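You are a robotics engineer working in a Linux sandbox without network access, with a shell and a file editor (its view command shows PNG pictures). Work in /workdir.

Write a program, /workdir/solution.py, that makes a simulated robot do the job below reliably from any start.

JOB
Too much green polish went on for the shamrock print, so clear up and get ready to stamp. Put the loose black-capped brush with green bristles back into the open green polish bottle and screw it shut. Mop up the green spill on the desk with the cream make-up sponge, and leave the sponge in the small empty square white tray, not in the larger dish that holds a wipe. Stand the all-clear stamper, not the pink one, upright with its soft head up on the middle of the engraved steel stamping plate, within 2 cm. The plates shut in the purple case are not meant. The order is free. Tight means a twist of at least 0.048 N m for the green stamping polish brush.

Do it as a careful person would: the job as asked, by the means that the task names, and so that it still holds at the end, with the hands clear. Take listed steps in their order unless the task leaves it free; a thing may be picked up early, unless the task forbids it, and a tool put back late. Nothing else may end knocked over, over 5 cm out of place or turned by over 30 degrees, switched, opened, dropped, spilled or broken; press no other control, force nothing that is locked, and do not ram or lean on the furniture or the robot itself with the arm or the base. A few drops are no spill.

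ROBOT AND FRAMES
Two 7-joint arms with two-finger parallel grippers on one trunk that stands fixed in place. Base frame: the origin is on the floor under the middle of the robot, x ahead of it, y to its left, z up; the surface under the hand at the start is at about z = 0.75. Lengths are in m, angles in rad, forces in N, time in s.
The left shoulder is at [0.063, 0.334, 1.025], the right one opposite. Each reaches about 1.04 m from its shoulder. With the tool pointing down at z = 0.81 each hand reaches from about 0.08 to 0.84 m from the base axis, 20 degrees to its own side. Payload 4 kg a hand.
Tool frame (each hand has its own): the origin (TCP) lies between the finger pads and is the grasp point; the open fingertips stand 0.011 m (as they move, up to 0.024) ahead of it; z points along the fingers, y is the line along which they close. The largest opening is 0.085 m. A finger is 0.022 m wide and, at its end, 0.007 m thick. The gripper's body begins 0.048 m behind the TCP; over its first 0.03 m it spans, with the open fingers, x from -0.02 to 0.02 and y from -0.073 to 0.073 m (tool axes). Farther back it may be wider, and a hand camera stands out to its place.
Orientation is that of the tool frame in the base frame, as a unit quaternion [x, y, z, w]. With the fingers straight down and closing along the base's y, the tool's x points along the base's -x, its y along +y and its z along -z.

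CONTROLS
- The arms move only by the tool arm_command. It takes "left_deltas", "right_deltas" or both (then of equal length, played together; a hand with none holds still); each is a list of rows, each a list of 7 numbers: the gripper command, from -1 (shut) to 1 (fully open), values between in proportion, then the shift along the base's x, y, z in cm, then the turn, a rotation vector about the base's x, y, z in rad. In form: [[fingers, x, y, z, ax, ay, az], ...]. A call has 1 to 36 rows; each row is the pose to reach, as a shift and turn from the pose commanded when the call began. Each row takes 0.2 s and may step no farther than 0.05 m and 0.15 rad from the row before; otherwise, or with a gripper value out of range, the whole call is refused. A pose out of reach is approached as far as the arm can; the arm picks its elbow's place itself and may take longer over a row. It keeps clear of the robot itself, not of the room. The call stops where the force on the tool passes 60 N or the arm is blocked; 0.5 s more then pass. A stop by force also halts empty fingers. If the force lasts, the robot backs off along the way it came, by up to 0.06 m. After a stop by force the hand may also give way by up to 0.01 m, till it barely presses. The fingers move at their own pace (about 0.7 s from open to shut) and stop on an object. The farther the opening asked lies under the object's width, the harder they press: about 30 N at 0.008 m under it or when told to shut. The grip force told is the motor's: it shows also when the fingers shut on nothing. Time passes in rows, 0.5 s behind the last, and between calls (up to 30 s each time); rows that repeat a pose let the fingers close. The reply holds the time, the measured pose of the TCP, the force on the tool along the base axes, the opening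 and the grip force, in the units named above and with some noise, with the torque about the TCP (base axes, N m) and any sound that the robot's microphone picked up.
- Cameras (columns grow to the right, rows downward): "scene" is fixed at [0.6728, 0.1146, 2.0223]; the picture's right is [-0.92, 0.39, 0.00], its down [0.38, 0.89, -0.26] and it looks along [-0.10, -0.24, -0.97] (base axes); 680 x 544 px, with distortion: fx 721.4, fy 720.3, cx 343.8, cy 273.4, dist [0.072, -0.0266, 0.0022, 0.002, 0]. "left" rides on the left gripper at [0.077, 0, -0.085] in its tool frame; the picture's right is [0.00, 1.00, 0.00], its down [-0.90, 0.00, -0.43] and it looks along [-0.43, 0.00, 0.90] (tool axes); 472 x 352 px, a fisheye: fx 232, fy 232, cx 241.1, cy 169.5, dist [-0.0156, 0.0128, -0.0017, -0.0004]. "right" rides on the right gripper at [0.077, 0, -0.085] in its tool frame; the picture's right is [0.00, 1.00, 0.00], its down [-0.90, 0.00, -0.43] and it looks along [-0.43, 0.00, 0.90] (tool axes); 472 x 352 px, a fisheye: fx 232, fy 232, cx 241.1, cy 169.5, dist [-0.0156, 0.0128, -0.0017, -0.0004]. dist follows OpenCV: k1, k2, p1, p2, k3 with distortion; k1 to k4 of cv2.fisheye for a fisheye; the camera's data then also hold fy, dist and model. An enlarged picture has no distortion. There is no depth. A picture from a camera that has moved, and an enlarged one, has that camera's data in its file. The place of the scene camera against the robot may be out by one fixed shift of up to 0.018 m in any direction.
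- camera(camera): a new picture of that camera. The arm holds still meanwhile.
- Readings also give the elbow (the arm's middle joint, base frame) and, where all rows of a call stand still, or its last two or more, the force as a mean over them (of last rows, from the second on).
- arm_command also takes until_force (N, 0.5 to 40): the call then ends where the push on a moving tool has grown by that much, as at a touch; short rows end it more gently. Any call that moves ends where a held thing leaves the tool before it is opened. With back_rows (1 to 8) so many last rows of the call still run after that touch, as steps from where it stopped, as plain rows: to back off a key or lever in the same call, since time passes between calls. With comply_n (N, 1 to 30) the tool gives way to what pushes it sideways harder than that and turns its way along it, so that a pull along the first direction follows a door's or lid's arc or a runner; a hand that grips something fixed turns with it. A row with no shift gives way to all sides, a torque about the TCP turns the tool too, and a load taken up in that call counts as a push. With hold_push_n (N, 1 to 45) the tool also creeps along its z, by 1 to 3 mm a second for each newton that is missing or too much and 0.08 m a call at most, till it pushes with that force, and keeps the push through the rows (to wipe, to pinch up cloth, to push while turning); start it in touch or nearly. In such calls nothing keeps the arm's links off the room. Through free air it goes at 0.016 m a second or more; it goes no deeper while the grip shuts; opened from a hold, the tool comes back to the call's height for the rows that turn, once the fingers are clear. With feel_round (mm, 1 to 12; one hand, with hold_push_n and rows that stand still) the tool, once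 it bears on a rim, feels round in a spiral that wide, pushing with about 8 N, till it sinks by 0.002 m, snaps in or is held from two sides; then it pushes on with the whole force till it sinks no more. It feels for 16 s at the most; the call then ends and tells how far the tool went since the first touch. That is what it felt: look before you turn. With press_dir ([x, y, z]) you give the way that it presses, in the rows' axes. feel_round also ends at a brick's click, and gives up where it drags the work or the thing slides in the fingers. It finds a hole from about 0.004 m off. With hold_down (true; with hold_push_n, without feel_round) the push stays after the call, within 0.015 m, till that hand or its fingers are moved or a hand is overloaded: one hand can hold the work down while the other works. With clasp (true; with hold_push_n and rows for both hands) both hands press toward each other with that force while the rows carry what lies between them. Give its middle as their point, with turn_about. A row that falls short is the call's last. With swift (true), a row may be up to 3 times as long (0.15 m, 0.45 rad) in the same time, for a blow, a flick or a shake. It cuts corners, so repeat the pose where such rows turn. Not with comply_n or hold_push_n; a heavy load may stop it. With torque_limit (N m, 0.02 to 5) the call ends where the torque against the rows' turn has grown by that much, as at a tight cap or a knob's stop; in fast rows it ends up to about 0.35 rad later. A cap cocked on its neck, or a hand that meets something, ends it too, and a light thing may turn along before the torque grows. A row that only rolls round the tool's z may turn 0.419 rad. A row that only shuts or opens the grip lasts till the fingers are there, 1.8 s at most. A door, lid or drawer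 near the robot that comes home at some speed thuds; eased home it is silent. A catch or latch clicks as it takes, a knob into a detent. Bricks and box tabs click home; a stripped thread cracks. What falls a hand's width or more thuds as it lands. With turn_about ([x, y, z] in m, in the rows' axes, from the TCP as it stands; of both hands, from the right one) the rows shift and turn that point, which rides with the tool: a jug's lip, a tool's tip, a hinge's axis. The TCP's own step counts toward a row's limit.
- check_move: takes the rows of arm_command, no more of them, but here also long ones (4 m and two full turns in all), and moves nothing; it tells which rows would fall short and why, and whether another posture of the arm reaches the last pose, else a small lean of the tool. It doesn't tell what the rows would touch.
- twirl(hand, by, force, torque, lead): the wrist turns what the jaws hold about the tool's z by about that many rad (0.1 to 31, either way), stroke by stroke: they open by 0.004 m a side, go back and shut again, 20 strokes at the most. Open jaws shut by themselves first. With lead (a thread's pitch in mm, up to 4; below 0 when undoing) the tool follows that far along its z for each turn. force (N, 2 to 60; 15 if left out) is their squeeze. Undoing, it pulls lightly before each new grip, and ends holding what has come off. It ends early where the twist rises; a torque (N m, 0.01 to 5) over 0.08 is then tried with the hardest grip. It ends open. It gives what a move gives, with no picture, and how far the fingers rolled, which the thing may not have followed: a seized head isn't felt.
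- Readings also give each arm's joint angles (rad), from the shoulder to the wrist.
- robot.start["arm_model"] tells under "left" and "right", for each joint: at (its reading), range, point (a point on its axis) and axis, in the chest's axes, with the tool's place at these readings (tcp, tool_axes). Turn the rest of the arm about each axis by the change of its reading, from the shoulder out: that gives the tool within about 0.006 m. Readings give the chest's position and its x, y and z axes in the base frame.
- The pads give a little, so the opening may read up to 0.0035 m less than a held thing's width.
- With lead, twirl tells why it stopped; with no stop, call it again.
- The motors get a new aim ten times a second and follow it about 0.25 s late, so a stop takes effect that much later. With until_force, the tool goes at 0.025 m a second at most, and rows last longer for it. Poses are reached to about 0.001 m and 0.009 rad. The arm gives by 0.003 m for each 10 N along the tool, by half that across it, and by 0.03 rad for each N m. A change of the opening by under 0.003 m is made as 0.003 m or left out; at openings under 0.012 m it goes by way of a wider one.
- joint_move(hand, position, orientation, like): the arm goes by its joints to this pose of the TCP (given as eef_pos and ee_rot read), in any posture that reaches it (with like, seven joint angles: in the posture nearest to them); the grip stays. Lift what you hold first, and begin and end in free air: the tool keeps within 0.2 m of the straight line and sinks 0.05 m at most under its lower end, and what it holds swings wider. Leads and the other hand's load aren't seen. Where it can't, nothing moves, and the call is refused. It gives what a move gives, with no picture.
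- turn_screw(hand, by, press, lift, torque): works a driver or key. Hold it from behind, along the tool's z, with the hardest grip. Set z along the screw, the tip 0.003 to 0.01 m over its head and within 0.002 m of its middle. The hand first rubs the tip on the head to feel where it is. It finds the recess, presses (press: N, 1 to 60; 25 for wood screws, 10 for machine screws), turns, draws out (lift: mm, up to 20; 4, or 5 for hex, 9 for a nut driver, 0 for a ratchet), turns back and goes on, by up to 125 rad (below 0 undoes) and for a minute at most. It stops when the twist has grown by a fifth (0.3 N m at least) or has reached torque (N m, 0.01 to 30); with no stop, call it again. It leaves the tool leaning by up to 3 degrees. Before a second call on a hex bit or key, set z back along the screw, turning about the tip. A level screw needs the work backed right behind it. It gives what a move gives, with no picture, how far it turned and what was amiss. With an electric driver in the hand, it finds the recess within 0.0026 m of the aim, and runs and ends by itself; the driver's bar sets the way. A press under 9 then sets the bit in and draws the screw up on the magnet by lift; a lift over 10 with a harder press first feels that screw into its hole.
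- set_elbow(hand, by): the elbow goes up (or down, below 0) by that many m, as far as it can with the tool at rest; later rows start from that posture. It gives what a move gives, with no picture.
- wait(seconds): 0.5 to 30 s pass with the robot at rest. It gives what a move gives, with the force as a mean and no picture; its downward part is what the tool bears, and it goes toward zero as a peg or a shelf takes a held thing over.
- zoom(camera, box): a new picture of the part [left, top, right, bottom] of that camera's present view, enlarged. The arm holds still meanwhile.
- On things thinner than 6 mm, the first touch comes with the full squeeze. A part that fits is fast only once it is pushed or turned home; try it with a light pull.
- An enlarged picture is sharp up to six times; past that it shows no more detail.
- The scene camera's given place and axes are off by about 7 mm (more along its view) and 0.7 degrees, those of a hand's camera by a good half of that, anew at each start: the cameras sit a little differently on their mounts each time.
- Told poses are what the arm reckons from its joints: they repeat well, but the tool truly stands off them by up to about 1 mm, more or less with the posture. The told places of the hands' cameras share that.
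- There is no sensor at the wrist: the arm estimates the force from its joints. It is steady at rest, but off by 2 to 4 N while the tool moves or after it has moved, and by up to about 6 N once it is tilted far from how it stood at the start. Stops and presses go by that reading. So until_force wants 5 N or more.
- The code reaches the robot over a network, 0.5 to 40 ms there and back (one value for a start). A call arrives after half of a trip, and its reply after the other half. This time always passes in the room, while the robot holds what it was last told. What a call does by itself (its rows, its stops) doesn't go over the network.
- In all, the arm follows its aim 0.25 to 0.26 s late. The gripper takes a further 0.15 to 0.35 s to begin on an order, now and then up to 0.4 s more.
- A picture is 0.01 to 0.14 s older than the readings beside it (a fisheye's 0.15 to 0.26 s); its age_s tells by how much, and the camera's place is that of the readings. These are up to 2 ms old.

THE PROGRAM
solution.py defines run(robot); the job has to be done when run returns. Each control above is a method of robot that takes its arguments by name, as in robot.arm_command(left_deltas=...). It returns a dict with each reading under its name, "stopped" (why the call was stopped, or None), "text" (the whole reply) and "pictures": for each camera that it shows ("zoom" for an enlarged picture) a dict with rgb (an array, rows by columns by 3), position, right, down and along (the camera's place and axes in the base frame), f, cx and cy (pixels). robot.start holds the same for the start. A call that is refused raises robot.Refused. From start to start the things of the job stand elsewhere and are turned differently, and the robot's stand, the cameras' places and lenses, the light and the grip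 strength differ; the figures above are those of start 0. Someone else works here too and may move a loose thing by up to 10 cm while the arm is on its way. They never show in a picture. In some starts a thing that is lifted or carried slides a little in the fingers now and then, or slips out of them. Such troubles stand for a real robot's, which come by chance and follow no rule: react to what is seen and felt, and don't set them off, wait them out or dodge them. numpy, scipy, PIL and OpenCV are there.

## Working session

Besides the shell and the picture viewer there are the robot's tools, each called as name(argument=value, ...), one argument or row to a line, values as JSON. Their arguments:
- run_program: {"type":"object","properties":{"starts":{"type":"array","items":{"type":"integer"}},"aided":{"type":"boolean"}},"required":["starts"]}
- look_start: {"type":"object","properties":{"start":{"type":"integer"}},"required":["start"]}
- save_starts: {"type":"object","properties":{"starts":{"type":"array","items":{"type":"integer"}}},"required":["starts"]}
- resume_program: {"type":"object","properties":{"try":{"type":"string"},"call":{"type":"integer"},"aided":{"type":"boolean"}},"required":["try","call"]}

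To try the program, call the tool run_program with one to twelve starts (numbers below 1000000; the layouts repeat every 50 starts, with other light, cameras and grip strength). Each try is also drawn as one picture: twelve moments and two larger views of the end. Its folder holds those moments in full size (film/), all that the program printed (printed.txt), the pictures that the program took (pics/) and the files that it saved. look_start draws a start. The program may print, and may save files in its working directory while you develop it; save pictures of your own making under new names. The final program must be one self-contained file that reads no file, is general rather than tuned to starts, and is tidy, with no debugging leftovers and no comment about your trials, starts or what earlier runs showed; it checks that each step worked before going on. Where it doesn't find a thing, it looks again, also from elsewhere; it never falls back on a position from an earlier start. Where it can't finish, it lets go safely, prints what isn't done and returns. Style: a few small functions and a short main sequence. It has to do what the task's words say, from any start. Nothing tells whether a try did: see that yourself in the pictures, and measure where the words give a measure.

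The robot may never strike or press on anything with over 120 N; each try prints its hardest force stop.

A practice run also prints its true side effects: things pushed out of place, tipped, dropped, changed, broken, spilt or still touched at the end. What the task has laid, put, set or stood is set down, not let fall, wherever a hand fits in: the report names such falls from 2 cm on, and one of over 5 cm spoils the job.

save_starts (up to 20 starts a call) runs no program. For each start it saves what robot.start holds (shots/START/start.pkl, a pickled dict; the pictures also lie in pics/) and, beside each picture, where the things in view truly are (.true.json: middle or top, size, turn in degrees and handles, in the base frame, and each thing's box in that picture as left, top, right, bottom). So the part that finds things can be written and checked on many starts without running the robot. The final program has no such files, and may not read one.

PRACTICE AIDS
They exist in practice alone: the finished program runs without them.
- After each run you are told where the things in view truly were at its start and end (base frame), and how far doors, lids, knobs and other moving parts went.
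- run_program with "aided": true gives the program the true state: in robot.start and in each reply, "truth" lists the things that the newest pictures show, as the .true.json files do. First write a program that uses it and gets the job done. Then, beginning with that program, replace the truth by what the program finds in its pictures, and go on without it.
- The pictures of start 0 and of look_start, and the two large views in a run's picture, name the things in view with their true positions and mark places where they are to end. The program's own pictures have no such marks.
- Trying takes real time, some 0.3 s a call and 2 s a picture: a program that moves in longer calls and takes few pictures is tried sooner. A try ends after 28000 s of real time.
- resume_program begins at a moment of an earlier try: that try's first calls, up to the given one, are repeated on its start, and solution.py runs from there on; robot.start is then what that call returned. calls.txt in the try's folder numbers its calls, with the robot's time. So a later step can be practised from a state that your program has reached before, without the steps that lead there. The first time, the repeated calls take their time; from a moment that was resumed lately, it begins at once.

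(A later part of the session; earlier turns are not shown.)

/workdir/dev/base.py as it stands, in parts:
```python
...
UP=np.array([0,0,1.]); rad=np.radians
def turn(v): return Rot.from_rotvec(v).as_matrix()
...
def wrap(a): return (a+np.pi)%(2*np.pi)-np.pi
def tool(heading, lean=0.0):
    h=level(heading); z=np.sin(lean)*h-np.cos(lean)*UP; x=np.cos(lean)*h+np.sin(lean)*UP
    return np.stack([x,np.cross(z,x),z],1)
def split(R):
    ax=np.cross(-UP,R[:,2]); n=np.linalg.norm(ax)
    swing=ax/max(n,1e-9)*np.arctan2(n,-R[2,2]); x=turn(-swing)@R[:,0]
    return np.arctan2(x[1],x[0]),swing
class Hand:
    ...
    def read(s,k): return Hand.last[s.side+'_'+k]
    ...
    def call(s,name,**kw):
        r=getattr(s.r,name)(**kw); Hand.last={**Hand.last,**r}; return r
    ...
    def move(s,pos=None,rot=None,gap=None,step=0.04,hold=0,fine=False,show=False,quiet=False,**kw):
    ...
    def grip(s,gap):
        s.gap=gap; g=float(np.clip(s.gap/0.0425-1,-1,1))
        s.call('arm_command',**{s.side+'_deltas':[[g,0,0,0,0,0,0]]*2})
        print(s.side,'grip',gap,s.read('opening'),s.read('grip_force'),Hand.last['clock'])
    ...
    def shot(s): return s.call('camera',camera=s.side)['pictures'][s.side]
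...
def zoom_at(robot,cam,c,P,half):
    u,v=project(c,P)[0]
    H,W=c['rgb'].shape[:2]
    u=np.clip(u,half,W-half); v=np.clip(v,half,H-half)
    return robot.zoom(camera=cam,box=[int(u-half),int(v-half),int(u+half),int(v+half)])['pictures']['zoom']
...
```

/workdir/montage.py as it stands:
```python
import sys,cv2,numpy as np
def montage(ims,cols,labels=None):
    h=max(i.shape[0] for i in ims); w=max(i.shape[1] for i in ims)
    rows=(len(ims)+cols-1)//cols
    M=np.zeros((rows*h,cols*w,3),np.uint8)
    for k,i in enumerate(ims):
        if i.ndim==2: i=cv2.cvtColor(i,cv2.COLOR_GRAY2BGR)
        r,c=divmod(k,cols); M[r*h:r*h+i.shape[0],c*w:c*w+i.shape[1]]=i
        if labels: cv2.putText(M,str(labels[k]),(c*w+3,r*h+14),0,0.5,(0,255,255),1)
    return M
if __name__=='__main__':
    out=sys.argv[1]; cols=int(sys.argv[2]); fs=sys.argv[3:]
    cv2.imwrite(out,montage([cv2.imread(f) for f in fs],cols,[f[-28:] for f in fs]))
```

run_program(
  starts=[3],
  aided=true,
)

```text
start 3: the program ran to its end; ended at 50 s after 28 calls; force stops 0; side effects: polish green/cap is still touched; picture: runs/008_start3/film.png
truly, at the start (base frame, m): stamping polish bottle middle [0.656, -0.233, 0.768], turned 18.0 degrees; make-up sponge middle [0.41, 0.14, 0.761]; bead tray middle [0.424, -0.131, 0.755], turned 17.0 degrees; nail stamper middle [0.529, -0.089, 0.777], turned -18.0 degrees; spring stamping plate middle [0.668, -0.117, 0.753], turned -128.0 degrees; remover pump lid middle [0.757, 0.19, 0.849], turned to 0.1 degrees (shut 0.0, open 150.0); lint-free wipe middle [0.645, 0.182, 0.755], its own corners [[0.609, 0.211, 0.755], [0.619, 0.152, 0.755], [0.68, 0.154, 0.755], [0.67, 0.213, 0.755]], 100% lying open; wipe dish middle [0.64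, 0.185, 0.754], turned -86.0 degrees; scraper card middle [0.705, 0.048, 0.752], turned -12.0 degrees; remover pump bottle middle [0.761, 0.19, 0.8], turned -90.0 degrees; small hand towel middle [0.613, 0.338, 0.753], its own corners [[0.513, 0.441, 0.753], [0.507, 0.244, 0.753], [0.706, 0.238, 0.753], [0.712, 0.435, 0.753]], 100% lying open; flowered table mat middle [0.655, -0.1, 0.751], turned -90.0 degrees; green stamping polish brush middle [0.661, -0.125, 0.762], turned 116.0 degrees; lint roller middle [0.822, 0.23, 0.776], turned -90.0 degrees; remover bottle cap middle [0.93, 0.145, 0.858], turned -80.0 degrees; white stamping polish brush middle [0.89, 0.04, 0.786], turned -102.0 degrees
truly, at the end (base frame, m): stamping polish bottle middle [0.656, -0.233, 0.768], turned 18.0 degrees; make-up sponge middle [0.41, 0.14, 0.761]; bead tray middle [0.424, -0.131, 0.755], turned 17.0 degrees; nail stamper middle [0.529, -0.089, 0.777], turned -18.0 degrees; spring stamping plate middle [0.668, -0.117, 0.753], turned -128.0 degrees; green stamping polish brush middle [0.655, -0.233, 0.814], turned -100.0 degrees; flowered table mat middle [0.655, -0.1, 0.751], turned -90.0 degrees; small glass cup middle [0.72, -0.375, 0.765], turned -90.0 degrees; scraper card middle [0.705, 0.048, 0.752], turned -12.0 degrees; clean-up brush middle [0.765, -0.409, 0.754], turned -86.0 degrees; gold stamping polish brush middle [0.89, -0.072, 0.786], turned -84.0 degrees; red stamping polish brush middle [0.89, -0.128, 0.786], turned -75.0 degrees; black stamping polish brush middle [0.89, -0.016, 0.786], turned -93.0 degrees; stamping polish bottle middle [0.89, -0.072, 0.775], turned -84.0 degrees; nail stamper middle [0.88, -0.315, 0.775], turned -90.0 degrees; stamping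 polish bottle middle [0.89, -0.128, 0.775], turned -75.0 degrees
truly, parts that move: remover pump lid turns from 0 (shut) to 150 (open) degrees: 0.1 at the start, 0.1 to 0.1 on the way, 0.1 at the end; plate case lid turns from 0 (shut) to 110 (open) degrees: -0 at the start, -0 to -0 on the way, -0 at the end; thirty second key slides from 0 (shut) to 2 (open) mm: -0 at the start, -0 to -0 on the way, -0 at the end; polish mixer switch slides from 0 (shut) to 9 (open) mm: 0 at the start, 0 to 0 on the way, 0 at the end; polish mixer cup slides from 0 (shut) to 3 (open) mm: -0 at the start, -0 to -0 on the way, -0 at the end
26, 0.762], 'size': [0.015, 0.015, 0.048], 'yaw': 9.0, 'tilt': 91, 'foot_top_z': [0.754, 0.77]}
right -> [ 0.6672 -0.1171  0.789 ] err [-0.8566 -0.3801 -0.1   ] rot 0.0022 F [-1.2, -0.2, -2.2] open 0.0156 25.2 q [ 0.16  1.08 -0.44  0.99  0.43  1.15  0.34] None 21.3
right -> [ 0.6672 -0.1171  0.789 ] err [0.1434 0.7199 0.1   ] rot 0.0072 F [-1.6, 0.6, -1.2] open 0.0156 25.1 q [ 0.05  1.16 -0.77  0.99  0.74  1.23  1.9 ] None 24.6
right -> [ 0.6672 -0.1171  0.78  ] err [ 0.4434 -0.1801  0.    ] rot 0.0036 F [0.3, 1.0, -3.4] open 0.0156 24.6 q [ 0.06  1.17 -0.76  0.98  0.75  1.23  1.9 ] None 25.5
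right grip 0.035 0.035 0.1 26.8
right -> [ 0.6672 -0.1171  0.834 ] err [-0.2566  0.1199 -0.3   ] rot 0.0066 F [-0.2, 0.1, -0.4] open 0.035 0.1 q [ 0.06  1.11 -0.78  0.94  0.71  1.32  1.94] None 27.7
right -> [ 0.6325 -0.0971  0.834 ] err [-0.2156  0.2199 -0.2   ] rot 0.004 F [-3.5, 1.3, -1.7] open 0.035 0.1 q [ 1.16  1.01  0.61  1.67  0.94  0.55 -2.2 ] None 35.3
{'name': 'green stamping polish brush', 'centre': [0.676, -0.125, 0.762], 'size': [0.015, 0.015, 0.048], 'yaw': -140.0, 'tilt': 90, 'foot_top_z': [0.754, 0.769]}
right -> [ 0.6535 -0.112   0.8085] err [ 0.2167  1.2    -0.2   ] rot 0.0064 F [-4.3, 0.4, -1.1] open 0.035 0.0 q [ 1.12  1.08  0.63  1.64  0.96  0.48 -2.23] None 36.0
right -> [ 0.6535 -0.112   0.7785] err [ 0.3167 -1.      0.1   ] rot 0.0074 F [-4.0, -0.4, -0.5] open 0.035 0.1 q [ 1.12  1.14  0.64  1.64  0.99  0.44 -2.31] None 37.1
right grip 0.0 0.0152 24.7 38.6
tip [ 0.014  -0.0008  0.0506]
right -> [ 0.6535 -0.112   0.8485] err [-0.7833  0.     -0.5   ] rot 0.0049 F [-3.5, -0.1, -0.3] open 0.0152 24.6 q [ 1.11  0.98  0.61  1.66  0.96  0.53 -2.17] None 40.0
right -> [ 0.6521 -0.2501  0.8555] err [1.2511 0.697  1.1448] rot 0.0072 F [-4.0, 0.4, -0.8] open 0.0152 25.0 q [-0.52  0.99 -0.71  1.33 -0.04  0.9  -1.62] None 44.5
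left -> [ 0.676 -0.093  0.886] err [ 0.   0.2 -0.5] rot 0.0061 F [2.3, -1.8, 0.9] open 0.0851 0.0 q [ 0.27  1.17 -0.24  0.64 -0.49  1.25 -1.61] None 48.8
right -> [ 0.6521 -0.2501  0.8395] err [-0.4489  0.097  -1.0552] rot 0.0058 F [-3.5, -0.9, 0.4] open 0.0152 25.2 q [-0.52  1.01 -0.7   1.36 -0.04  0.86 -1.61] None 49.7
[{'name': 'stamping polish bottle', 'centre': [0.656, -0.233, 0.768], 'size': [0.026, 0.026, 0.034], 'yaw': 18.0, 'tilt': 0, 'foot_top_z': [0.752, 0.785]}, {'name': 'green stamping polish brush', 'centre': [0.655, -0.233, 0.814], 'size': [0.015, 0.015, 0.048], 'yaw': -100.0, 'tilt': 1, 'foot_top_z': [0.79, 0.838]}]
```

```bash
cd /workdir; R=$(ls -d runs/* | tail -1); python3 montage.py view/m1.png 4 $R/pics/*zoom*.png; tail -3 $R/calls.txt
```

```text
26 49.8 s zoom
27 49.8 s camera
28 49.8 s zoom
```

View /workdir/view/m1.png

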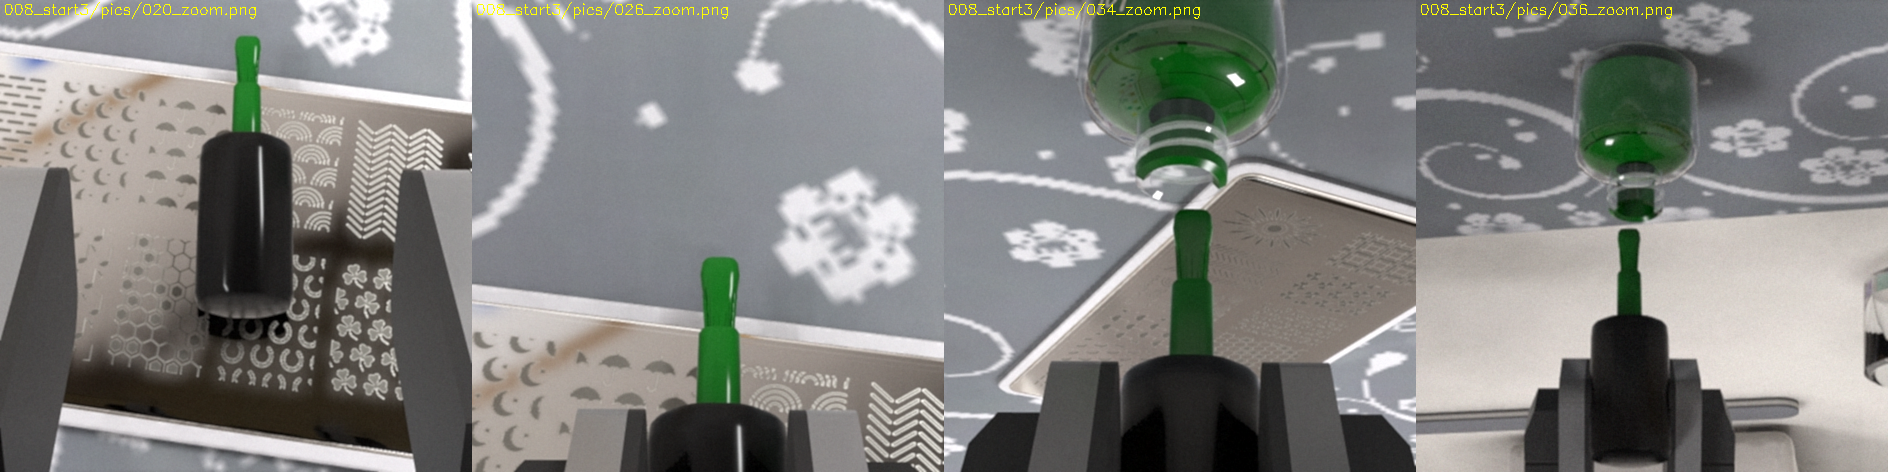

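```bash
cd /workdir; cat > dev/e4.py <<'E'
def run(robot):
    L,R=Hand(robot,'left'),Hand(robot,'right')
    Hand.last=robot.wait(seconds=0.5); R.gap=0.0
    mouth=np.array([0.656,-0.233,0.786])
    def look(right=True):
        if right: c0=R.shot(); zoom_at(robot,'right',c0,mouth+UP*0.0,45)
        c0=L.shot(); zoom_at(robot,'left',c0,mouth+UP*0.0,40); print([t for t in Hand.last['truth'] if 'green' in t['name'] or t['name']=='stamping polish bottle' and t['centre'][2]<0.77])
    p=R.pos+[0.001,0,0]
    R.move(p-UP*0.012,step=0.003,until_force=6); look()
    R.move(p-UP*0.036,step=0.002,until_force=6,show=True); look()
    R.grip(0.035); look()
    R.move(R.pos+UP*0.06); look(False)
    R.move([0.656,-0.233,0.87],tool(rad(0)))
    look()
E
cat dev/base.py dev/e4.py > solution.py
```

```text
(no output)
```

resume_program(
  try="runs/008_start3",
  call=28,
  aided=true,
)

```text
start 3: the program ran to its end; ended at 62 s after 24 calls; force stops 0; side effects: none; picture: runs/009_start3/film.png
truly, at the start (base frame, m): stamping polish bottle middle [0.656, -0.233, 0.768], turned 18.0 degrees; make-up sponge middle [0.41, 0.14, 0.761]; bead tray middle [0.424, -0.131, 0.755], turned 17.0 degrees; nail stamper middle [0.529, -0.089, 0.777], turned -18.0 degrees; spring stamping plate middle [0.668, -0.117, 0.753], turned -128.0 degrees; remover pump lid middle [0.757, 0.19, 0.849], turned to 0.1 degrees (shut 0.0, open 150.0); lint-free wipe middle [0.645, 0.182, 0.755], its own corners [[0.609, 0.211, 0.755], [0.619, 0.152, 0.755], [0.68, 0.154, 0.755], [0.67, 0.213, 0.755]], 100% lying open; wipe dish middle [0.64, 0.185, 0.754], turned -86.0 degrees; scraper card middle [0.705, 0.048, 0.752], turned -12.0 degrees; remover pump bottle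 middle [0.761, 0.19, 0.8], turned -90.0 degrees; small hand towel middle [0.613, 0.338, 0.753], its own corners [[0.513, 0.441, 0.753], [0.507, 0.244, 0.753], [0.706, 0.238, 0.753], [0.712, 0.435, 0.753]], 100% lying open; flowered table mat middle [0.655, -0.1, 0.751], turned -90.0 degrees; green stamping polish brush middle [0.661, -0.125, 0.762], turned 116.0 degrees; lint roller middle [0.822, 0.23, 0.776], turned -90.0 degrees; remover bottle cap middle [0.93, 0.145, 0.858], turned -80.0 degrees; white stamping polish brush middle [0.89, 0.04, 0.786], turned -102.0 degrees
truly, at the end (base frame, m): stamping polish bottle middle [0.656, -0.233, 0.768], turned 18.0 degrees; make-up sponge middle [0.41, 0.14, 0.761]; bead tray middle [0.424, -0.131, 0.755], turned 17.0 degrees; nail stamper middle [0.529, -0.089, 0.777], turned -18.0 degrees; spring stamping plate middle [0.668, -0.117, 0.753], turned -128.0 degrees; green stamping polish brush middle [0.656, -0.233, 0.784], turned -100.0 degrees; flowered table mat middle [0.655, -0.1, 0.751], turned -90.0 degrees; small glass cup middle [0.72, -0.375, 0.765], turned -90.0 degrees; scraper card middle [0.705, 0.048, 0.752], turned -12.0 degrees; gold stamping polish brush middle [0.89, -0.072, 0.786], turned -84.0 degrees; red stamping polish brush middle [0.89, -0.128, 0.786], turned -75.0 degrees; clean-up brush middle [0.765, -0.409, 0.754], turned -86.0 degrees; black stamping polish brush middle [0.89, -0.016, 0.786], turned -93.0 degrees; stamping polish bottle middle [0.89, -0.072, 0.775], turned -84.0 degrees; stamping polish bottle middle [0.89, -0.128, 0.775], turned -75.0 degrees; stamping polish bottle middle [0.89, -0.016, 0.775], turned -93.0 degrees
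truly, parts that move: remover pump lid turns from 0 (shut) to 150 (open) degrees: 0.1 at the start, 0.1 to 0.1 on the way, 0.1 at the end; plate case lid turns from 0 (shut) to 110 (open) degrees: -0 at the start, -0 to -0 on the way, -0 at the end; thirty second key slides from 0 (shut) to 2 (open) mm: -0 at the start, -0 to -0 on the way, -0 at the end; polish mixer cup slides from 0 (shut) to 3 (open) mm: -0 at the start, -0 to -0 on the way, -0 at the end
0.603, -0.261, 0.218]
left_wrist_force: [2.8, -1.2, 0.9]
left_moment: [0.38, 0.23, -0.33]
left_opening: 0.0851
left_grip_force: 0.1
left_joint angles: [0.271, 1.162, -0.236, 0.654, -0.494, 1.243, -1.604]
left_elbow: [0.433, 0.232, 1.193]
right_eef_pos: [0.6527, -0.2504, 0.8083]
right_ee_rot: [-0.613, 0.731, 0.192, 0.231]
right_wrist_force: [-3.7, 0.5, 0.4]
right_moment: [-0.17, -0.62, -0.23]
right_opening: 0.0152
right_grip_force: 24.7
right_joint angles: [-0.525, 1.068, -0.712, 1.365, -0.002, 0.806, -1.604]
right_elbow: [0.374, -0.5201, 1.2309]
right joints allow a turn about the tool's z of: [2.094, -5.411]
chest position: [-0.0001, -0.0, 1.0248]
chest axes: [[1.0, 0.0, 0.0], [0.0, 1.0, 0.0], [0.0, 0.0, 1.0]]
stopped in row 12 (right hand): the force on the tool changed by as much as was asked; the commanded pose now lies on the row's line, as far along as the tool got
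[{'name': 'stamping polish bottle', 'centre': [0.656, -0.233, 0.768], 'size': [0.026, 0.026, 0.034], 'yaw': 18.0, 'tilt': 0, 'foot_top_z': [0.752, 0.785]}, {'name': 'green stamping polish brush', 'centre': [0.656, -0.233, 0.784], 'size': [0.015, 0.015, 0.048], 'yaw': -100.0, 'tilt': 0, 'foot_top_z': [0.76, 0.808]}]
right grip 0.035 0.0357 0.1 56.9
[{'name': 'stamping polish bottle', 'centre': [0.656, -0.233, 0.768], 'size': [0.026, 0.026, 0.034], 'yaw': 18.0, 'tilt': 0, 'foot_top_z': [0.752, 0.785]}, {'name': 'green stamping polish brush', 'centre': [0.656, -0.233, 0.784], 'size': [0.015, 0.015, 0.048], 'yaw': -100.0, 'tilt': 0, 'foot_top_z': [0.76, 0.808]}]
right -> [ 0.6527 -0.2504  0.8683] err [-1.3  0.1 -0.3] rot 0.0027 F [-3.4, -0.1, -2.0] open 0.0357 0.0 q [-0.53  0.97 -0.72  1.34 -0.04  0.91 -1.64] None 57.9
[{'name': 'stamping polish bottle', 'centre': [0.656, -0.233, 0.768], 'size': [0.026, 0.026, 0.034], 'yaw': 18.0, 'tilt': 0, 'foot_top_z': [0.752, 0.785]}, {'name': 'green stamping polish brush', 'centre': [0.656, -0.233, 0.784], 'size': [0.015, 0.015, 0.048], 'yaw': -100.0, 'tilt': 0, 'foot_top_z': [0.76, 0.808]}]
right -> [ 0.656 -0.233  0.87 ] err [ 1.  -0.4 -0.3] rot 0.006 F [-0.5, 1.8, -0.3] open 0.0357 0.0 q [-0.16  0.98 -0.76  1.1   0.64  1.29 -0.54] None 62.2
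[{'name': 'stamping polish bottle', 'centre': [0.656, -0.233, 0.768], 'size': [0.026, 0.026, 0.034], 'yaw': 18.0, 'tilt': 0, 'foot_top_z': [0.752, 0.785]}, {'name': 'green stamping polish brush', 'centre': [0.656, -0.233, 0.784], 'size': [0.015, 0.015, 0.048], 'yaw': -100.0, 'tilt': 0, 'foot_top_z': [0.76, 0.808]}]
```

```bash
cd /workdir; R=$(ls -d runs/* | tail -1); python3 montage.py view/m1.png 4 $(ls $R/pics/*zoom*.png | tail -8); tail -3 $R/calls.txt; head -5 $R/printed.txt; grep -n "right ->" $R/printed.txt | head -3
```

```text
50 62.3 s zoom
51 62.3 s camera
52 62.3 s zoom
right -> [ 0.6528 -0.2499  0.8272] err [ 0.5  0.  -0.7] rot 0.002 F [-2.1, -0.8, 0.0] open 0.0152 24.7 q [-0.53  1.04 -0.72  1.36  0.    0.84 -1.63] None 52.4
[{'name': 'stamping polish bottle', 'centre': [0.656, -0.233, 0.768], 'size': [0.026, 0.026, 0.034], 'yaw': 18.0, 'tilt': 0, 'foot_top_z': [0.752, 0.785]}, {'name': 'green stamping polish brush', 'centre': [0.656, -0.233, 0.802], 'size': [0.015, 0.015, 0.048], 'yaw': -100.0, 'tilt': 1, 'foot_top_z': [0.778, 0.826]}]
right -> [ 0.6528 -0.2499  0.8032] err [-0.1 -0.5  5.1] rot 0.0019 F [-3.7, 0.5, 0.4] open 0.0152 24.7 q [-0.52  1.07 -0.71  1.36 -0.    0.81 -1.6 ] stopped in row 12 (right hand): the force on the tool changed by as much as was asked; the commanded pose now lies on the row's line, as far along as the tool got 55.5
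clock: 55.5
left_eef_pos: [0.6755, -0.0926, 0.8857]
1:right -> [ 0.6528 -0.2499  0.8272] err [ 0.5  0.  -0.7] rot 0.002 F [-2.1, -0.8, 0.0] open 0.0152 24.7 q [-0.53  1.04 -0.72  1.36  0.    0.84 -1.63] None 52.4
3:right -> [ 0.6528 -0.2499  0.8032] err [-0.1 -0.5  5.1] rot 0.0019 F [-3.7, 0.5, 0.4] open 0.0152 24.7 q [-0.52  1.07 -0.71  1.36 -0.    0.81 -1.6 ] stopped in row 12 (right hand): the force on the tool changed by as much as was asked; the commanded pose now lies on the row's line, as far along as the tool got 55.5
28:right -> [ 0.6527 -0.2504  0.8683] err [-1.3  0.1 -0.3] rot 0.0027 F [-3.4, -0.1, -2.0] open 0.0357 0.0 q [-0.53  0.97 -0.72  1.34 -0.04  0.91 -1.64] None 57.9
```

View /workdir/view/m1.png

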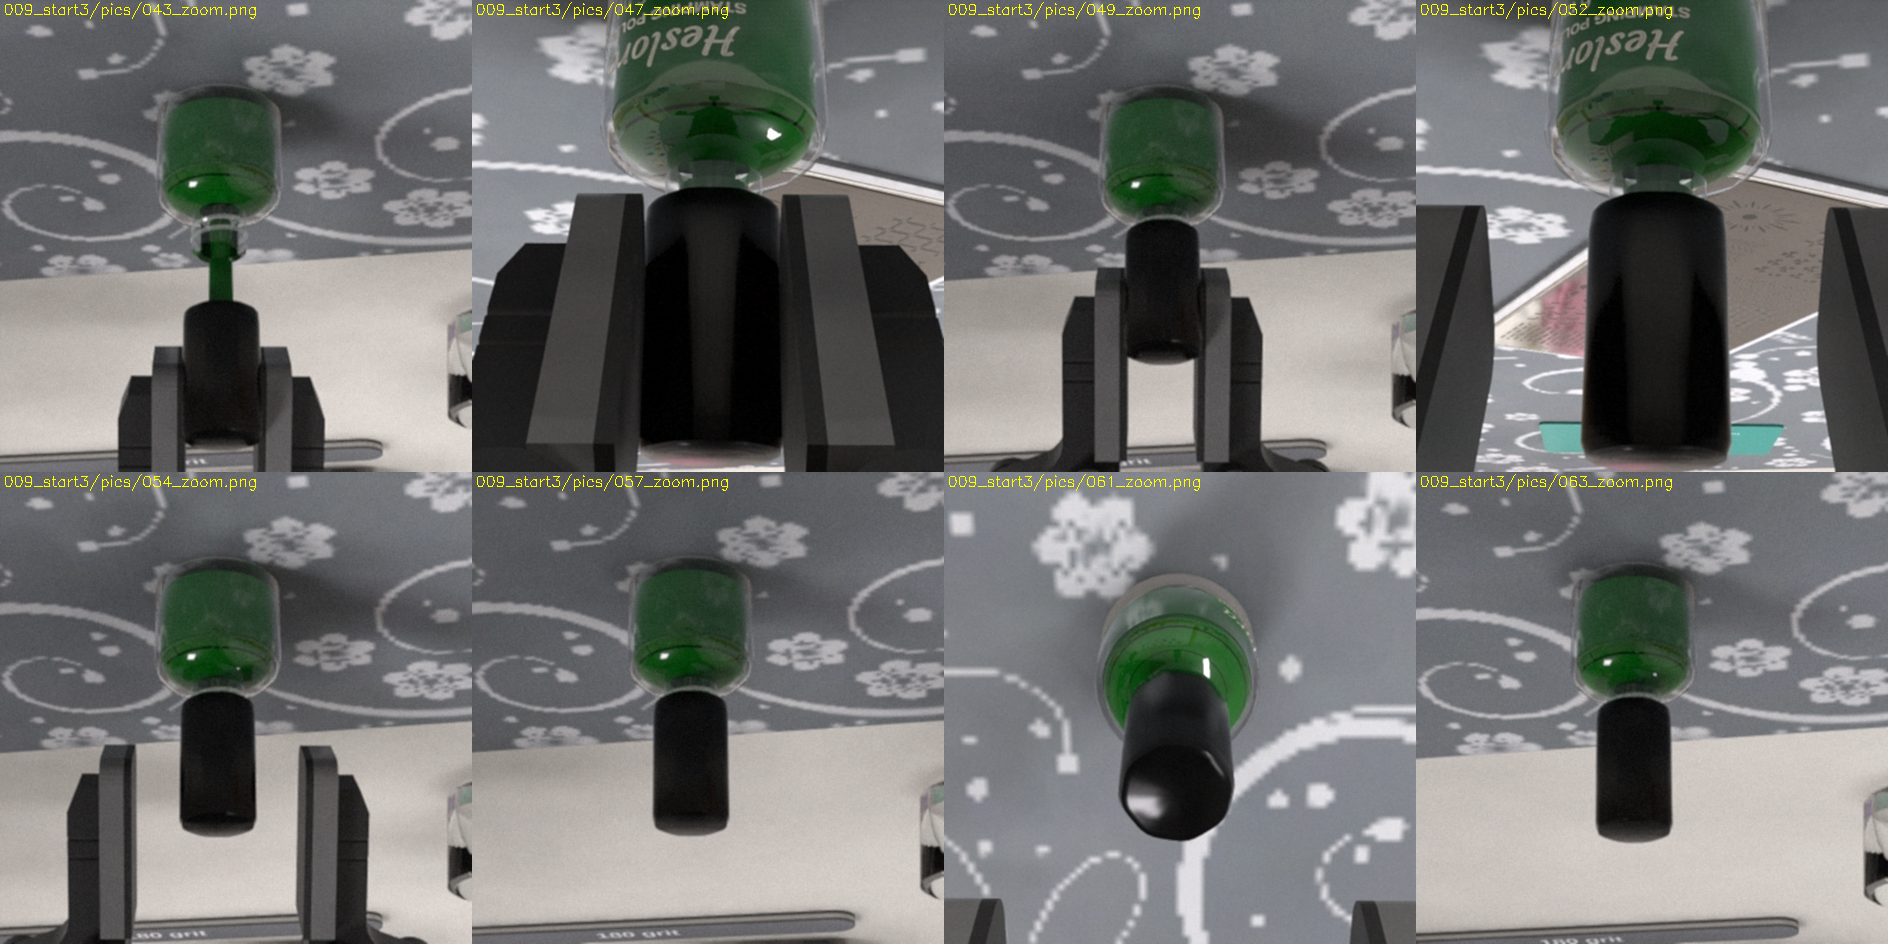

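```bash
cd /workdir; cat > dev/e5.py <<'E'
def run(robot):
    L,R=Hand(robot,'left'),Hand(robot,'right')
    Hand.last=robot.wait(seconds=0.5); R.gap=0.035
    mouth=np.array([0.656,-0.233,0.786])
    def look():
        L.shot(); print('   ',[(t['name'][-6:],t['centre'],t['yaw'],t['tilt'],t['foot_top_z']) for t in Hand.last['truth'] if 'green' in t['name'] or t['name']=='stamping polish bottle' and t['centre'][2]<0.77])
    R.move([0.656,-0.233,0.85],tool(rad(90)),gap=0.03)
    R.move([0.656,-0.233,0.813],tool(rad(90)),step=0.01)
    for k in range(4):
        R.grip(0.0)
        R.move(hold=3,hold_push_n=12); print(R.pos,R.read('moment'))
        for j in range(3):
            R.move(R.pos,turn([0,0,-1.0])@R.rot,hold=2,hold_push_n=12); print(R.pos,R.read('moment')); look()
        R.grip(0.03)
        R.move([0.656,-0.233,0.813],tool(rad(90)))
    c0=L.shot(); zoom_at(robot,'left',c0,mouth+UP*0.0,40)
E
cat dev/base.py dev/e5.py > solution.py
```

```text
(no output)
```

resume_program(
  try="runs/009_start3",
  call=52,
  aided=true,
)

```text
start 3: the program ran to its end; ended at 140 s after 49 calls; force stops 0; side effects: none; picture: runs/010_start3/film.png
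truly, at the start (base frame, m): stamping polish bottle middle [0.656, -0.233, 0.768], turned 18.0 degrees; make-up sponge middle [0.41, 0.14, 0.761]; bead tray middle [0.424, -0.131, 0.755], turned 17.0 degrees; nail stamper middle [0.529, -0.089, 0.777], turned -18.0 degrees; spring stamping plate middle [0.668, -0.117, 0.753], turned -128.0 degrees; remover pump lid middle [0.757, 0.19, 0.849], turned to 0.1 degrees (shut 0.0, open 150.0); lint-free wipe middle [0.645, 0.182, 0.755], its own corners [[0.609, 0.211, 0.755], [0.619, 0.152, 0.755], [0.68, 0.154, 0.755], [0.67, 0.213, 0.755]], 100% lying open; wipe dish middle [0.64, 0.185, 0.754], turned -86.0 degrees; scraper card middle [0.705, 0.048, 0.752], turned -12.0 degrees; remover pump bottle middle [0.761, 0.19, 0.8], turned -90.0 degrees; small hand towel middle [0.613, 0.338, 0.753], its own corners [[0.513, 0.441, 0.753], [0.507, 0.244, 0.753], [0.706, 0.238, 0.753], [0.712, 0.435, 0.753]], 100% lying open; flowered table mat middle [0.655, -0.1, 0.751], turned -90.0 degrees; green stamping polish brush middle [0.661, -0.125, 0.762], turned 116.0 degrees; lint roller middle [0.822, 0.23, 0.776], turned -90.0 degrees; remover bottle cap middle [0.93, 0.145, 0.858], turned -80.0 degrees; white stamping polish brush middle [0.89, 0.04, 0.786], turned -102.0 degrees
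truly, at the end (base frame, m): stamping polish bottle middle [0.659, -0.233, 0.768], turned -139.0 degrees; make-up sponge middle [0.41, 0.14, 0.761]; bead tray middle [0.424, -0.131, 0.755], turned 17.0 degrees; nail stamper middle [0.529, -0.089, 0.777], turned -18.0 degrees; spring stamping plate middle [0.668, -0.117, 0.753], turned -128.0 degrees; green stamping polish brush middle [0.659, -0.233, 0.78], turned -70.0 degrees; flowered table mat middle [0.656, -0.1, 0.751], turned -90.0 degrees; small glass cup middle [0.72, -0.375, 0.765], turned -90.0 degrees; scraper card middle [0.705, 0.048, 0.752], turned -12.0 degrees; clean-up brush middle [0.765, -0.409, 0.754], turned -86.0 degrees; gold stamping polish brush middle [0.89, -0.072, 0.786], turned -84.0 degrees; red stamping polish brush middle [0.89, -0.128, 0.786], turned -75.0 degrees; nail stamper middle [0.88, -0.315, 0.775], turned -90.0 degrees; black stamping polish brush middle [0.89, -0.016, 0.786], turned -93.0 degrees; stamping polish bottle middle [0.89, -0.072, 0.775], turned -84.0 degrees; stamping polish bottle middle [0.89, -0.128, 0.775], turned -75.0 degrees
truly, parts that move: remover pump lid turns from 0 (shut) to 150 (open) degrees: 0.1 at the start, 0.1 to 0.1 on the way, 0.1 at the end
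1  1.18  0.56  1.12  0.06] None 108.8
[ 0.6568 -0.2323  0.8126] [-0.09, -0.31, -0.06]
    [('bottle', [0.657, -0.233, 0.768], 14.0, 0, [0.751, 0.785]), (' brush', [0.657, -0.233, 0.781], -142.0, 0, [0.757, 0.805])]
right -> [ 0.6568 -0.2323  0.8126] err [ 1.   0.2 -0.6] rot 0.0047 F [-3.5, 1.2, 12.0] open 0.016 24.8 q [-0.01  0.95 -0.36  1.18  0.33  1.06 -0.8 ] None 111.4
[ 0.6578 -0.2321  0.812 ] [-0.02, 0.11, 0.04]
    [('bottle', [0.658, -0.233, 0.768], 13.0, 0, [0.751, 0.785]), (' brush', [0.658, -0.233, 0.78], 160.0, 0, [0.756, 0.804])]
right -> [ 0.6578 -0.2321  0.812 ] err [ 0.2 -0.2 -0.5] rot 0.01 F [-1.2, 0.4, 11.4] open 0.016 24.8 q [ 0.11  0.92 -0.1   1.19  0.08  1.03 -1.64] None 113.9
[ 0.658  -0.2323  0.8115] [-0.1, 0.01, 0.17]
    [('bottle', [0.658, -0.233, 0.768], 12.0, 1, [0.751, 0.785]), (' brush', [0.658, -0.233, 0.78], 103.0, 1, [0.756, 0.804])]
right grip 0.03 0.0296 0.0 115.8
right -> [ 0.656 -0.233  0.813] err [0.3 0.3 0.8] rot 0.0035 F [-0.2, 0.6, -1.7] open 0.0296 0.0 q [-0.17  1.05 -0.76  1.17  0.7   1.18  0.99] None 121.8
right grip 0.0 0.0163 24.2 123.5
right -> [ 0.6557 -0.232   0.8135] err [ 0.9  0.3 -0.3] rot 0.002 F [-4.2, -0.7, 12.7] open 0.0163 24.6 q [-0.17  1.05 -0.76  1.17  0.7   1.18  0.98] None 124.8
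[ 0.6566 -0.2317  0.8132] [-0.09, 0.17, -0.15]
right -> [ 0.6566 -0.2317  0.8132] err [ 1.7  0.5 -0.2] rot 0.0079 F [-0.4, 0.5, 10.4] open 0.0163 24.2 q [-0.08  0.98 -0.52  1.17  0.49  1.1   0.1 ] None 127.3
[ 0.6583 -0.2312  0.813 ] [-0.08, -0.09, 0.04]
    [('bottle', [0.658, -0.232, 0.768], -25.0, 0, [0.751, 0.785]), (' brush', [0.658, -0.232, 0.78], 45.0, 0, [0.756, 0.804])]
right -> [ 0.6583 -0.2312  0.813 ] err [ 0.3 -0.3 -0.1] rot 0.0124 F [-1.3, -0.6, 10.5] open 0.0163 24.9 q [ 0.03  0.93 -0.27  1.19  0.26  1.04 -0.75] None 129.8
[ 0.6586 -0.2315  0.8129] [0.01, -0.36, 0.06]
    [('bottle', [0.659, -0.232, 0.768], -81.0, 1, [0.751, 0.785]), (' brush', [0.659, -0.232, 0.78], -12.0, 1, [0.756, 0.804])]
right -> [ 0.6586 -0.2315  0.8129] err [ 0.  -1.3 -0.1] rot 0.0148 F [-1.2, -0.7, 11.7] open 0.0163 24.4 q [ 0.15  0.91 -0.01  1.2   0.01  1.02 -1.59] None 132.4
[ 0.6586 -0.2328  0.8128] [-0.04, -0.21, 0.15]
    [('bottle', [0.659, -0.233, 0.768], -139.0, 1, [0.751, 0.785]), (' brush', [0.659, -0.233, 0.78], -70.0, 1, [0.756, 0.804])]
right grip 0.03 0.03 0.1 134.1
right -> [ 0.656 -0.233  0.813] err [ 0.   0.2 -0.3] rot 0.004 F [-1.4, 0.1, -2.1] open 0.03 0.0 q [-0.15  1.03 -0.71  1.17  0.65  1.16  1.02] None 140.0
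```

```bash
cd /workdir; R=$(ls -d runs/* | tail -1); cut -c1-190 $R/printed.txt | sed 's/right -> \[[^]]*\] err//; s/ q \[[^]]*\]//' | head -40
```

```text
 [-0.1  0.3  0.1] rot 0.0035 F [-1.6, -0.6, -0.5] open 0.0304 0.1 None 66.5
 [-0.2  0.2  0.2] rot 0.0045 F [-0.3, 0.5, -0.8] open 0.0304 0.0 None 67.8
right grip 0.0 0.016 24.5 69.1
 [ 0.5  0.3 -0.2] rot 0.002 F [-4.5, -0.5, 12.1] open 0.016 25.2 None 70.4
[ 0.6564 -0.2333  0.8132] [-0.06, -0.22, 0.05]
 [ 0.2  0.5 -0.4] rot 0.0054 F [-4.6, -1.1, 11.7] open 0.016 24.3 None 72.9
[ 0.6566 -0.2328  0.8128] [0.07, -0.11, 0.08]
    [('bottle', [0.657, -0.233, 0.768], 18.0, 0, [0.751, 0.785]), (' brush', [0.657, -0.233, 0.783], -157.0, 0, [0.759, 0.807])]
 [ 0.8  0.9 -0.5] rot 0.0056 F [-0.8, 3.0, 11.4] open 0.016 24.7 None 75.4
[ 0.6574 -0.2319  0.8123] [-0.21, 0.08, 0.16]
    [('bottle', [0.658, -0.233, 0.768], 18.0, 0, [0.751, 0.785]), (' brush', [0.658, -0.233, 0.783], 146.0, 0, [0.759, 0.807])]
 [ 0.7 -0.2 -0.2] rot 0.0093 F [-3.8, 1.2, 11.2] open 0.016 25.1 None 78.0
[ 0.6581 -0.2321  0.8121] [0.03, -0.48, 0.01]
    [('bottle', [0.658, -0.233, 0.768], 17.0, 1, [0.751, 0.785]), (' brush', [0.658, -0.233, 0.782], 89.0, 1, [0.758, 0.806])]
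right grip 0.03 0.03 0.1 79.7
 [0.6 0.5 0.1] rot 0.0035 F [-2.1, 0.7, -2.9] open 0.03 0.1 None 85.5
right grip 0.0 0.0152 24.7 86.8
 [ 0.8  0.4 -0.3] rot 0.0057 F [-6.1, 0.9, 12.1] open 0.0152 24.6 None 88.1
[ 0.6573 -0.2326  0.8129] [-0.15, -0.43, -0.04]
 [ 0.4  0.1 -0.3] rot 0.0088 F [-3.8, -0.7, 11.6] open 0.0152 25.4 None 90.6
[ 0.6577 -0.2325  0.8126] [0.01, -0.35, 0.16]
    [('bottle', [0.658, -0.233, 0.768], 17.0, 0, [0.751, 0.785]), (' brush', [0.658, -0.233, 0.782], 32.0, 0, [0.758, 0.806])]
 [ 0.6  0.  -0.6] rot 0.0078 F [-3.0, -0.9, 11.1] open 0.0152 25.2 None 93.2
[ 0.6583 -0.2325  0.812 ] [0.09, -0.03, 0.04]
    [('bottle', [0.658, -0.233, 0.768], 16.0, 1, [0.751, 0.785]), (' brush', [0.658, -0.233, 0.782], -25.0, 1, [0.757, 0.806])]
 [ 0.4  0.2 -0.5] rot 0.0086 F [-4.4, 0.1, 11.5] open 0.0152 24.8 None 95.7
[ 0.6587 -0.2323  0.8115] [0.09, -0.32, 0.1]
    [('bottle', [0.659, -0.233, 0.768], 16.0, 1, [0.751, 0.785]), (' brush', [0.659, -0.233, 0.781], -82.0, 1, [0.757, 0.805])]
right grip 0.03 0.0304 0.0 97.9
 [-0.6  0.2  0.4] rot 0.004 F [0.2, 0.0, -1.3] open 0.0304 0.1 None 103.7
right grip 0.0 0.016 24.9 105.0
 [ 1.1  0.3 -0.5] rot 0.0032 F [-2.9, -0.3, 12.0] open 0.016 24.7 None 106.3
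[ 0.6565 -0.2325  0.813 ] [0.16, 0.04, 0.04]
 [ 0.3  0.2 -0.4] rot 0.0093 F [-3.7, -0.6, 10.6] open 0.016 24.7 None 108.8
[ 0.6568 -0.2323  0.8126] [-0.09, -0.31, -0.06]
    [('bottle', [0.657, -0.233, 0.768], 14.0, 0, [0.751, 0.785]), (' brush', [0.657, -0.233, 0.781], -142.0, 0, [0.757, 0.805])]
 [ 1.   0.2 -0.6] rot 0.0047 F [-3.5, 1.2, 12.0] open 0.016 24.8 None 111.4
[ 0.6578 -0.2321  0.812 ] [-0.02, 0.11, 0.04]
    [('bottle', [0.658, -0.233, 0.768], 13.0, 0, [0.751, 0.785]), (' brush', [0.658, -0.233, 0.78], 160.0, 0, [0.756, 0.804])]
 [ 0.2 -0.2 -0.5] rot 0.01 F [-1.2, 0.4, 11.4] open 0.016 24.8 None 113.9
```

```bash
cd /workdir; tail -1 runs/010_start3/calls.txt; cat > dev/e6.py <<'E'
def run(robot):
    L,R=Hand(robot,'left'),Hand(robot,'right')
    Hand.last=robot.wait(seconds=0.5); R.gap=0.03
    def look():
        L.shot(); t=[t for t in Hand.last['truth'] if 'green' in t['name'] or t['name']=='stamping polish bottle' and t['centre'][2]<0.77]
        print('   rel',(t[1]['yaw']-t[0]['yaw'])%360,t[0]['yaw'],t[0]['centre'])
    def twist(lim,push=None,n=10,per=0.08):
        g=float(np.clip(R.gap/0.0425-1,-1,1)); a0=split(R.rot)[0]
        kw=dict(hold_push_n=push) if push else {}
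        r=R.call('arm_command',right_deltas=[[g,0,0,0,0,0,-per*(k+1)] for k in range(n)],torque_limit=lim,**kw)
        print('lim',lim,'push',push,'turned',round(wrap(a0-split(R.rot)[0]),2),'mz',R.read('moment')[2],'fz',R.read('wrist_force')[2],(r['stopped'] or '')[:90])
    for lim in [0.02,0.04,0.06,0.08]:
        twist(lim)
    for push in [12,20,30]:
        R.move([0.659,-0.233,0.813],tool(rad(130)),quiet=True)
        R.grip(0.0); R.move(hold=3,hold_push_n=push,quiet=True)
        for lim in [0.04,0.06,0.09,0.13,0.2]:
            twist(lim,push)
        look(); R.grip(0.03)
    R.move([0.659,-0.233,0.813],tool(rad(60)),quiet=True)
    r=R.call('twirl',hand='right',by=2.0,force=10,torque=0.06,lead=2.5); print([l for l in r['text'].split('\n') if not l.startswith(('left','right_','chest'))]); look()
E
cat dev/base.py dev/e6.py > solution.py
```

```text
101 140.1 s zoom
```

resume_program(
  try="runs/010_start3",
  call=101,
  aided=true,
)

```text
start 3: the program ran to its end; ended at 196 s after 38 calls; force stops 0; side effects: none; picture: runs/011_start3/film.png
truly, at the start (base frame, m): stamping polish bottle middle [0.656, -0.233, 0.768], turned 18.0 degrees; make-up sponge middle [0.41, 0.14, 0.761]; bead tray middle [0.424, -0.131, 0.755], turned 17.0 degrees; nail stamper middle [0.529, -0.089, 0.777], turned -18.0 degrees; spring stamping plate middle [0.668, -0.117, 0.753], turned -128.0 degrees; remover pump lid middle [0.757, 0.19, 0.849], turned to 0.1 degrees (shut 0.0, open 150.0); lint-free wipe middle [0.645, 0.182, 0.755], its own corners [[0.609, 0.211, 0.755], [0.619, 0.152, 0.755], [0.68, 0.154, 0.755], [0.67, 0.213, 0.755]], 100% lying open; wipe dish middle [0.64, 0.185, 0.754], turned -86.0 degrees; scraper card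 middle [0.705, 0.048, 0.752], turned -12.0 degrees; remover pump bottle middle [0.761, 0.19, 0.8], turned -90.0 degrees; small hand towel middle [0.613, 0.338, 0.753], its own corners [[0.513, 0.441, 0.753], [0.507, 0.244, 0.753], [0.706, 0.238, 0.753], [0.712, 0.435, 0.753]], 100% lying open; flowered table mat middle [0.655, -0.1, 0.751], turned -90.0 degrees; green stamping polish brush middle [0.661, -0.125, 0.762], turned 116.0 degrees; lint roller middle [0.822, 0.23, 0.776], turned -90.0 degrees; remover bottle cap middle [0.93, 0.145, 0.858], turned -80.0 degrees; white stamping polish brush middle [0.89, 0.04, 0.786], turned -102.0 degrees
truly, at the end (base frame, m): stamping polish bottle middle [0.659, -0.233, 0.768], turned -27.0 degrees; make-up sponge middle [0.41, 0.14, 0.761]; bead tray middle [0.424, -0.131, 0.755], turned 17.0 degrees; nail stamper middle [0.529, -0.089, 0.777], turned -18.0 degrees; spring stamping plate middle [0.668, -0.117, 0.753], turned -128.0 degrees; green stamping polish brush middle [0.659, -0.233, 0.78], turned 35.0 degrees; flowered table mat middle [0.656, -0.1, 0.751], turned -90.0 degrees; small glass cup middle [0.72, -0.375, 0.765], turned -90.0 degrees; scraper card middle [0.705, 0.048, 0.752], turned -12.0 degrees; clean-up brush middle [0.765, -0.409, 0.754], turned -86.0 degrees; gold stamping polish brush middle [0.89, -0.072, 0.786], turned -84.0 degrees; red stamping polish brush middle [0.89, -0.128, 0.786], turned -75.0 degrees; nail stamper middle [0.88, -0.315, 0.775], turned -90.0 degrees; black stamping polish brush middle [0.89, -0.016, 0.786], turned -93.0 degrees; stamping polish bottle middle [0.89, -0.072, 0.775], turned -84.0 degrees; stamping polish bottle middle [0.89, -0.128, 0.775], turned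 -75.0 degrees
truly, parts that move: remover pump lid turns from 0 (shut) to 150 (open) degrees: 0.1 at the start, 0.1 to 0.1 on the way, 0.1 at the end; polish mixer switch slides from 0 (shut) to 9 (open) mm: 0 at the start, 0 to 0 on the way, 0 at the end
 0.08 push None turned 0.63 mz -0.13 fz -0.8 stopped in row 10 (right hand): the torque grew by the amount asked; the commanded pose is
right grip 0.0 0.0163 25.4 155.1
lim 0.04 push 12 turned 0.0 mz -0.06 fz 0.5 stopped in row 2 (right hand): the torque grew by the amount asked; the commanded pose is 
lim 0.06 push 12 turned 0.05 mz 0.12 fz -1.0 stopped in row 2 (right hand): the torque grew by the amount asked; the commanded pose is 
lim 0.09 push 12 turned 0.08 mz 0.04 fz -0.5 stopped in row 3 (right hand): the torque grew by the amount asked; the commanded pose is 
lim 0.13 push 12 turned 0.15 mz -0.19 fz -1.6 stopped in row 4 (right hand): the torque grew by the amount asked; the commanded pose is 
lim 0.2 push 12 turned 0.12 mz 0.02 fz -0.6 stopped in row 3 (right hand): the torque grew by the amount asked; the commanded pose is 
   rel 69.0 -162.0 [0.664, -0.232, 0.768]
right grip 0.03 0.0304 0.1 162.8
right grip 0.0 0.0152 25.0 165.6
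lim 0.04 push 20 turned 0.02 mz 0.06 fz -0.5 stopped in row 2 (right hand): the torque grew by the amount asked; the commanded pose is 
lim 0.06 push 20 turned 0.11 mz -0.02 fz -0.5 stopped in row 3 (right hand): the torque grew by the amount asked; the commanded pose is 
lim 0.09 push 20 turned 0.17 mz -0.11 fz 0.2 stopped in row 4 (right hand): the torque grew by the amount asked; the commanded pose is 
lim 0.13 push 20 turned 0.03 mz -0.01 fz 0.9 stopped in row 2 (right hand): the torque grew by the amount asked; the commanded pose is 
lim 0.2 push 20 turned 0.19 mz -0.02 fz -0.1 stopped in row 4 (right hand): the torque grew by the amount asked; the commanded pose is 
   rel 62.0 173.0 [0.668, -0.235, 0.768]
right grip 0.03 0.0304 0.0 173.5
right grip 0.0 0.0163 24.6 176.3
lim 0.04 push 30 turned 0.79 mz 0.11 fz 29.2 
lim 0.06 push 30 turned 0.26 mz 0.11 fz 1.2 stopped in row 5 (right hand): the torque grew by the amount asked; the commanded pose is 
lim 0.09 push 30 turned 0.08 mz -0.1 fz 0.7 stopped in row 3 (right hand): the torque grew by the amount asked; the commanded pose is 
lim 0.13 push 30 turned 0.11 mz 0.02 fz -1.0 stopped in row 3 (right hand): the torque grew by the amount asked; the commanded pose is 
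lim 0.2 push 30 turned 0.27 mz -0.12 fz 1.5 stopped in row 5 (right hand): the torque grew by the amount asked; the commanded pose is 
   rel 63.0 87.0 [0.673, -0.24, 0.768]
right grip 0.03 0.0304 0.1 186.7
['clock: 196.1', 'fingers rolled: 2.007', 'strokes: 2']
   rel 62.0 -27.0 [0.659, -0.233, 0.768]
```

```bash
cd /workdir; R=$(ls -d runs/* | tail -1); cut -c1-400 $R/printed.txt | head -12
```

```text
lim 0.02 push None turned 0.22 mz 0.06 fz -2.4 stopped in row 5 (right hand): the torque grew by the amount asked; the commanded pose is 
lim 0.04 push None turned 0.18 mz 0.11 fz -1.2 stopped in row 4 (right hand): the torque grew by the amount asked; the commanded pose is 
lim 0.06 push None turned 0.8 mz 0.07 fz -2.7 
lim 0.08 push None turned 0.63 mz -0.13 fz -0.8 stopped in row 10 (right hand): the torque grew by the amount asked; the commanded pose is
right grip 0.0 0.0163 25.4 155.1
lim 0.04 push 12 turned 0.0 mz -0.06 fz 0.5 stopped in row 2 (right hand): the torque grew by the amount asked; the commanded pose is 
lim 0.06 push 12 turned 0.05 mz 0.12 fz -1.0 stopped in row 2 (right hand): the torque grew by the amount asked; the commanded pose is 
lim 0.09 push 12 turned 0.08 mz 0.04 fz -0.5 stopped in row 3 (right hand): the torque grew by the amount asked; the commanded pose is 
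lim 0.13 push 12 turned 0.15 mz -0.19 fz -1.6 stopped in row 4 (right hand): the torque grew by the amount asked; the commanded pose is 
lim 0.2 push 12 turned 0.12 mz 0.02 fz -0.6 stopped in row 3 (right hand): the torque grew by the amount asked; the commanded pose is 
   rel 69.0 -162.0 [0.664, -0.232, 0.768]
right grip 0.03 0.0304 0.1 162.8
```

```bash
cd /workdir; cat > dev/e6.py <<'E'
def run(robot):
    L,R=Hand(robot,'left'),Hand(robot,'right')
    Hand.last=robot.wait(seconds=0.5); R.gap=0.03
    def look():
        L.shot(); t=[t for t in Hand.last['truth'] if 'green' in t['name'] or t['name']=='stamping polish bottle' and t['centre'][2]<0.77]
        print('   rel',(t[1]['yaw']-t[0]['yaw'])%360,t[0]['yaw'],t[0]['centre'],t[1]['foot_top_z']); return t[0]['centre']
    def twist(push,N=36):
        g=float(np.clip(R.gap/0.0425-1,-1,1)); m=[];f=[]
        kw=dict(hold_push_n=push) if push else {}
        for i in range(N):
            r=R.call('arm_command',right_deltas=[[g,0,0,0,0,0,-0.05],[g,0,0,0,0,0,-0.1]]+[[g,0,0,0,0,0,-0.1]]*3,**kw)
            m.append(R.read('moment')[2]); f.append(R.read('wrist_force')[2])
        print('push',push,'mz',np.mean(m).round(3),'+-',(np.std(m)/np.sqrt(N)).round(3),'sd',np.std(m).round(3),'fz',np.mean(f).round(1),m[:12])
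    c=look()
    for push in [0,8,14,22,30]:
        R.move([c[0],c[1],0.813],tool(rad(130)),quiet=True)
        if push: R.grip(0.0); R.move(hold=3,hold_push_n=push,quiet=True)
        twist(push)
        c=look(); R.grip(0.03)
E
cat dev/base.py dev/e6.py > solution.py
```

```text
(no output)
```

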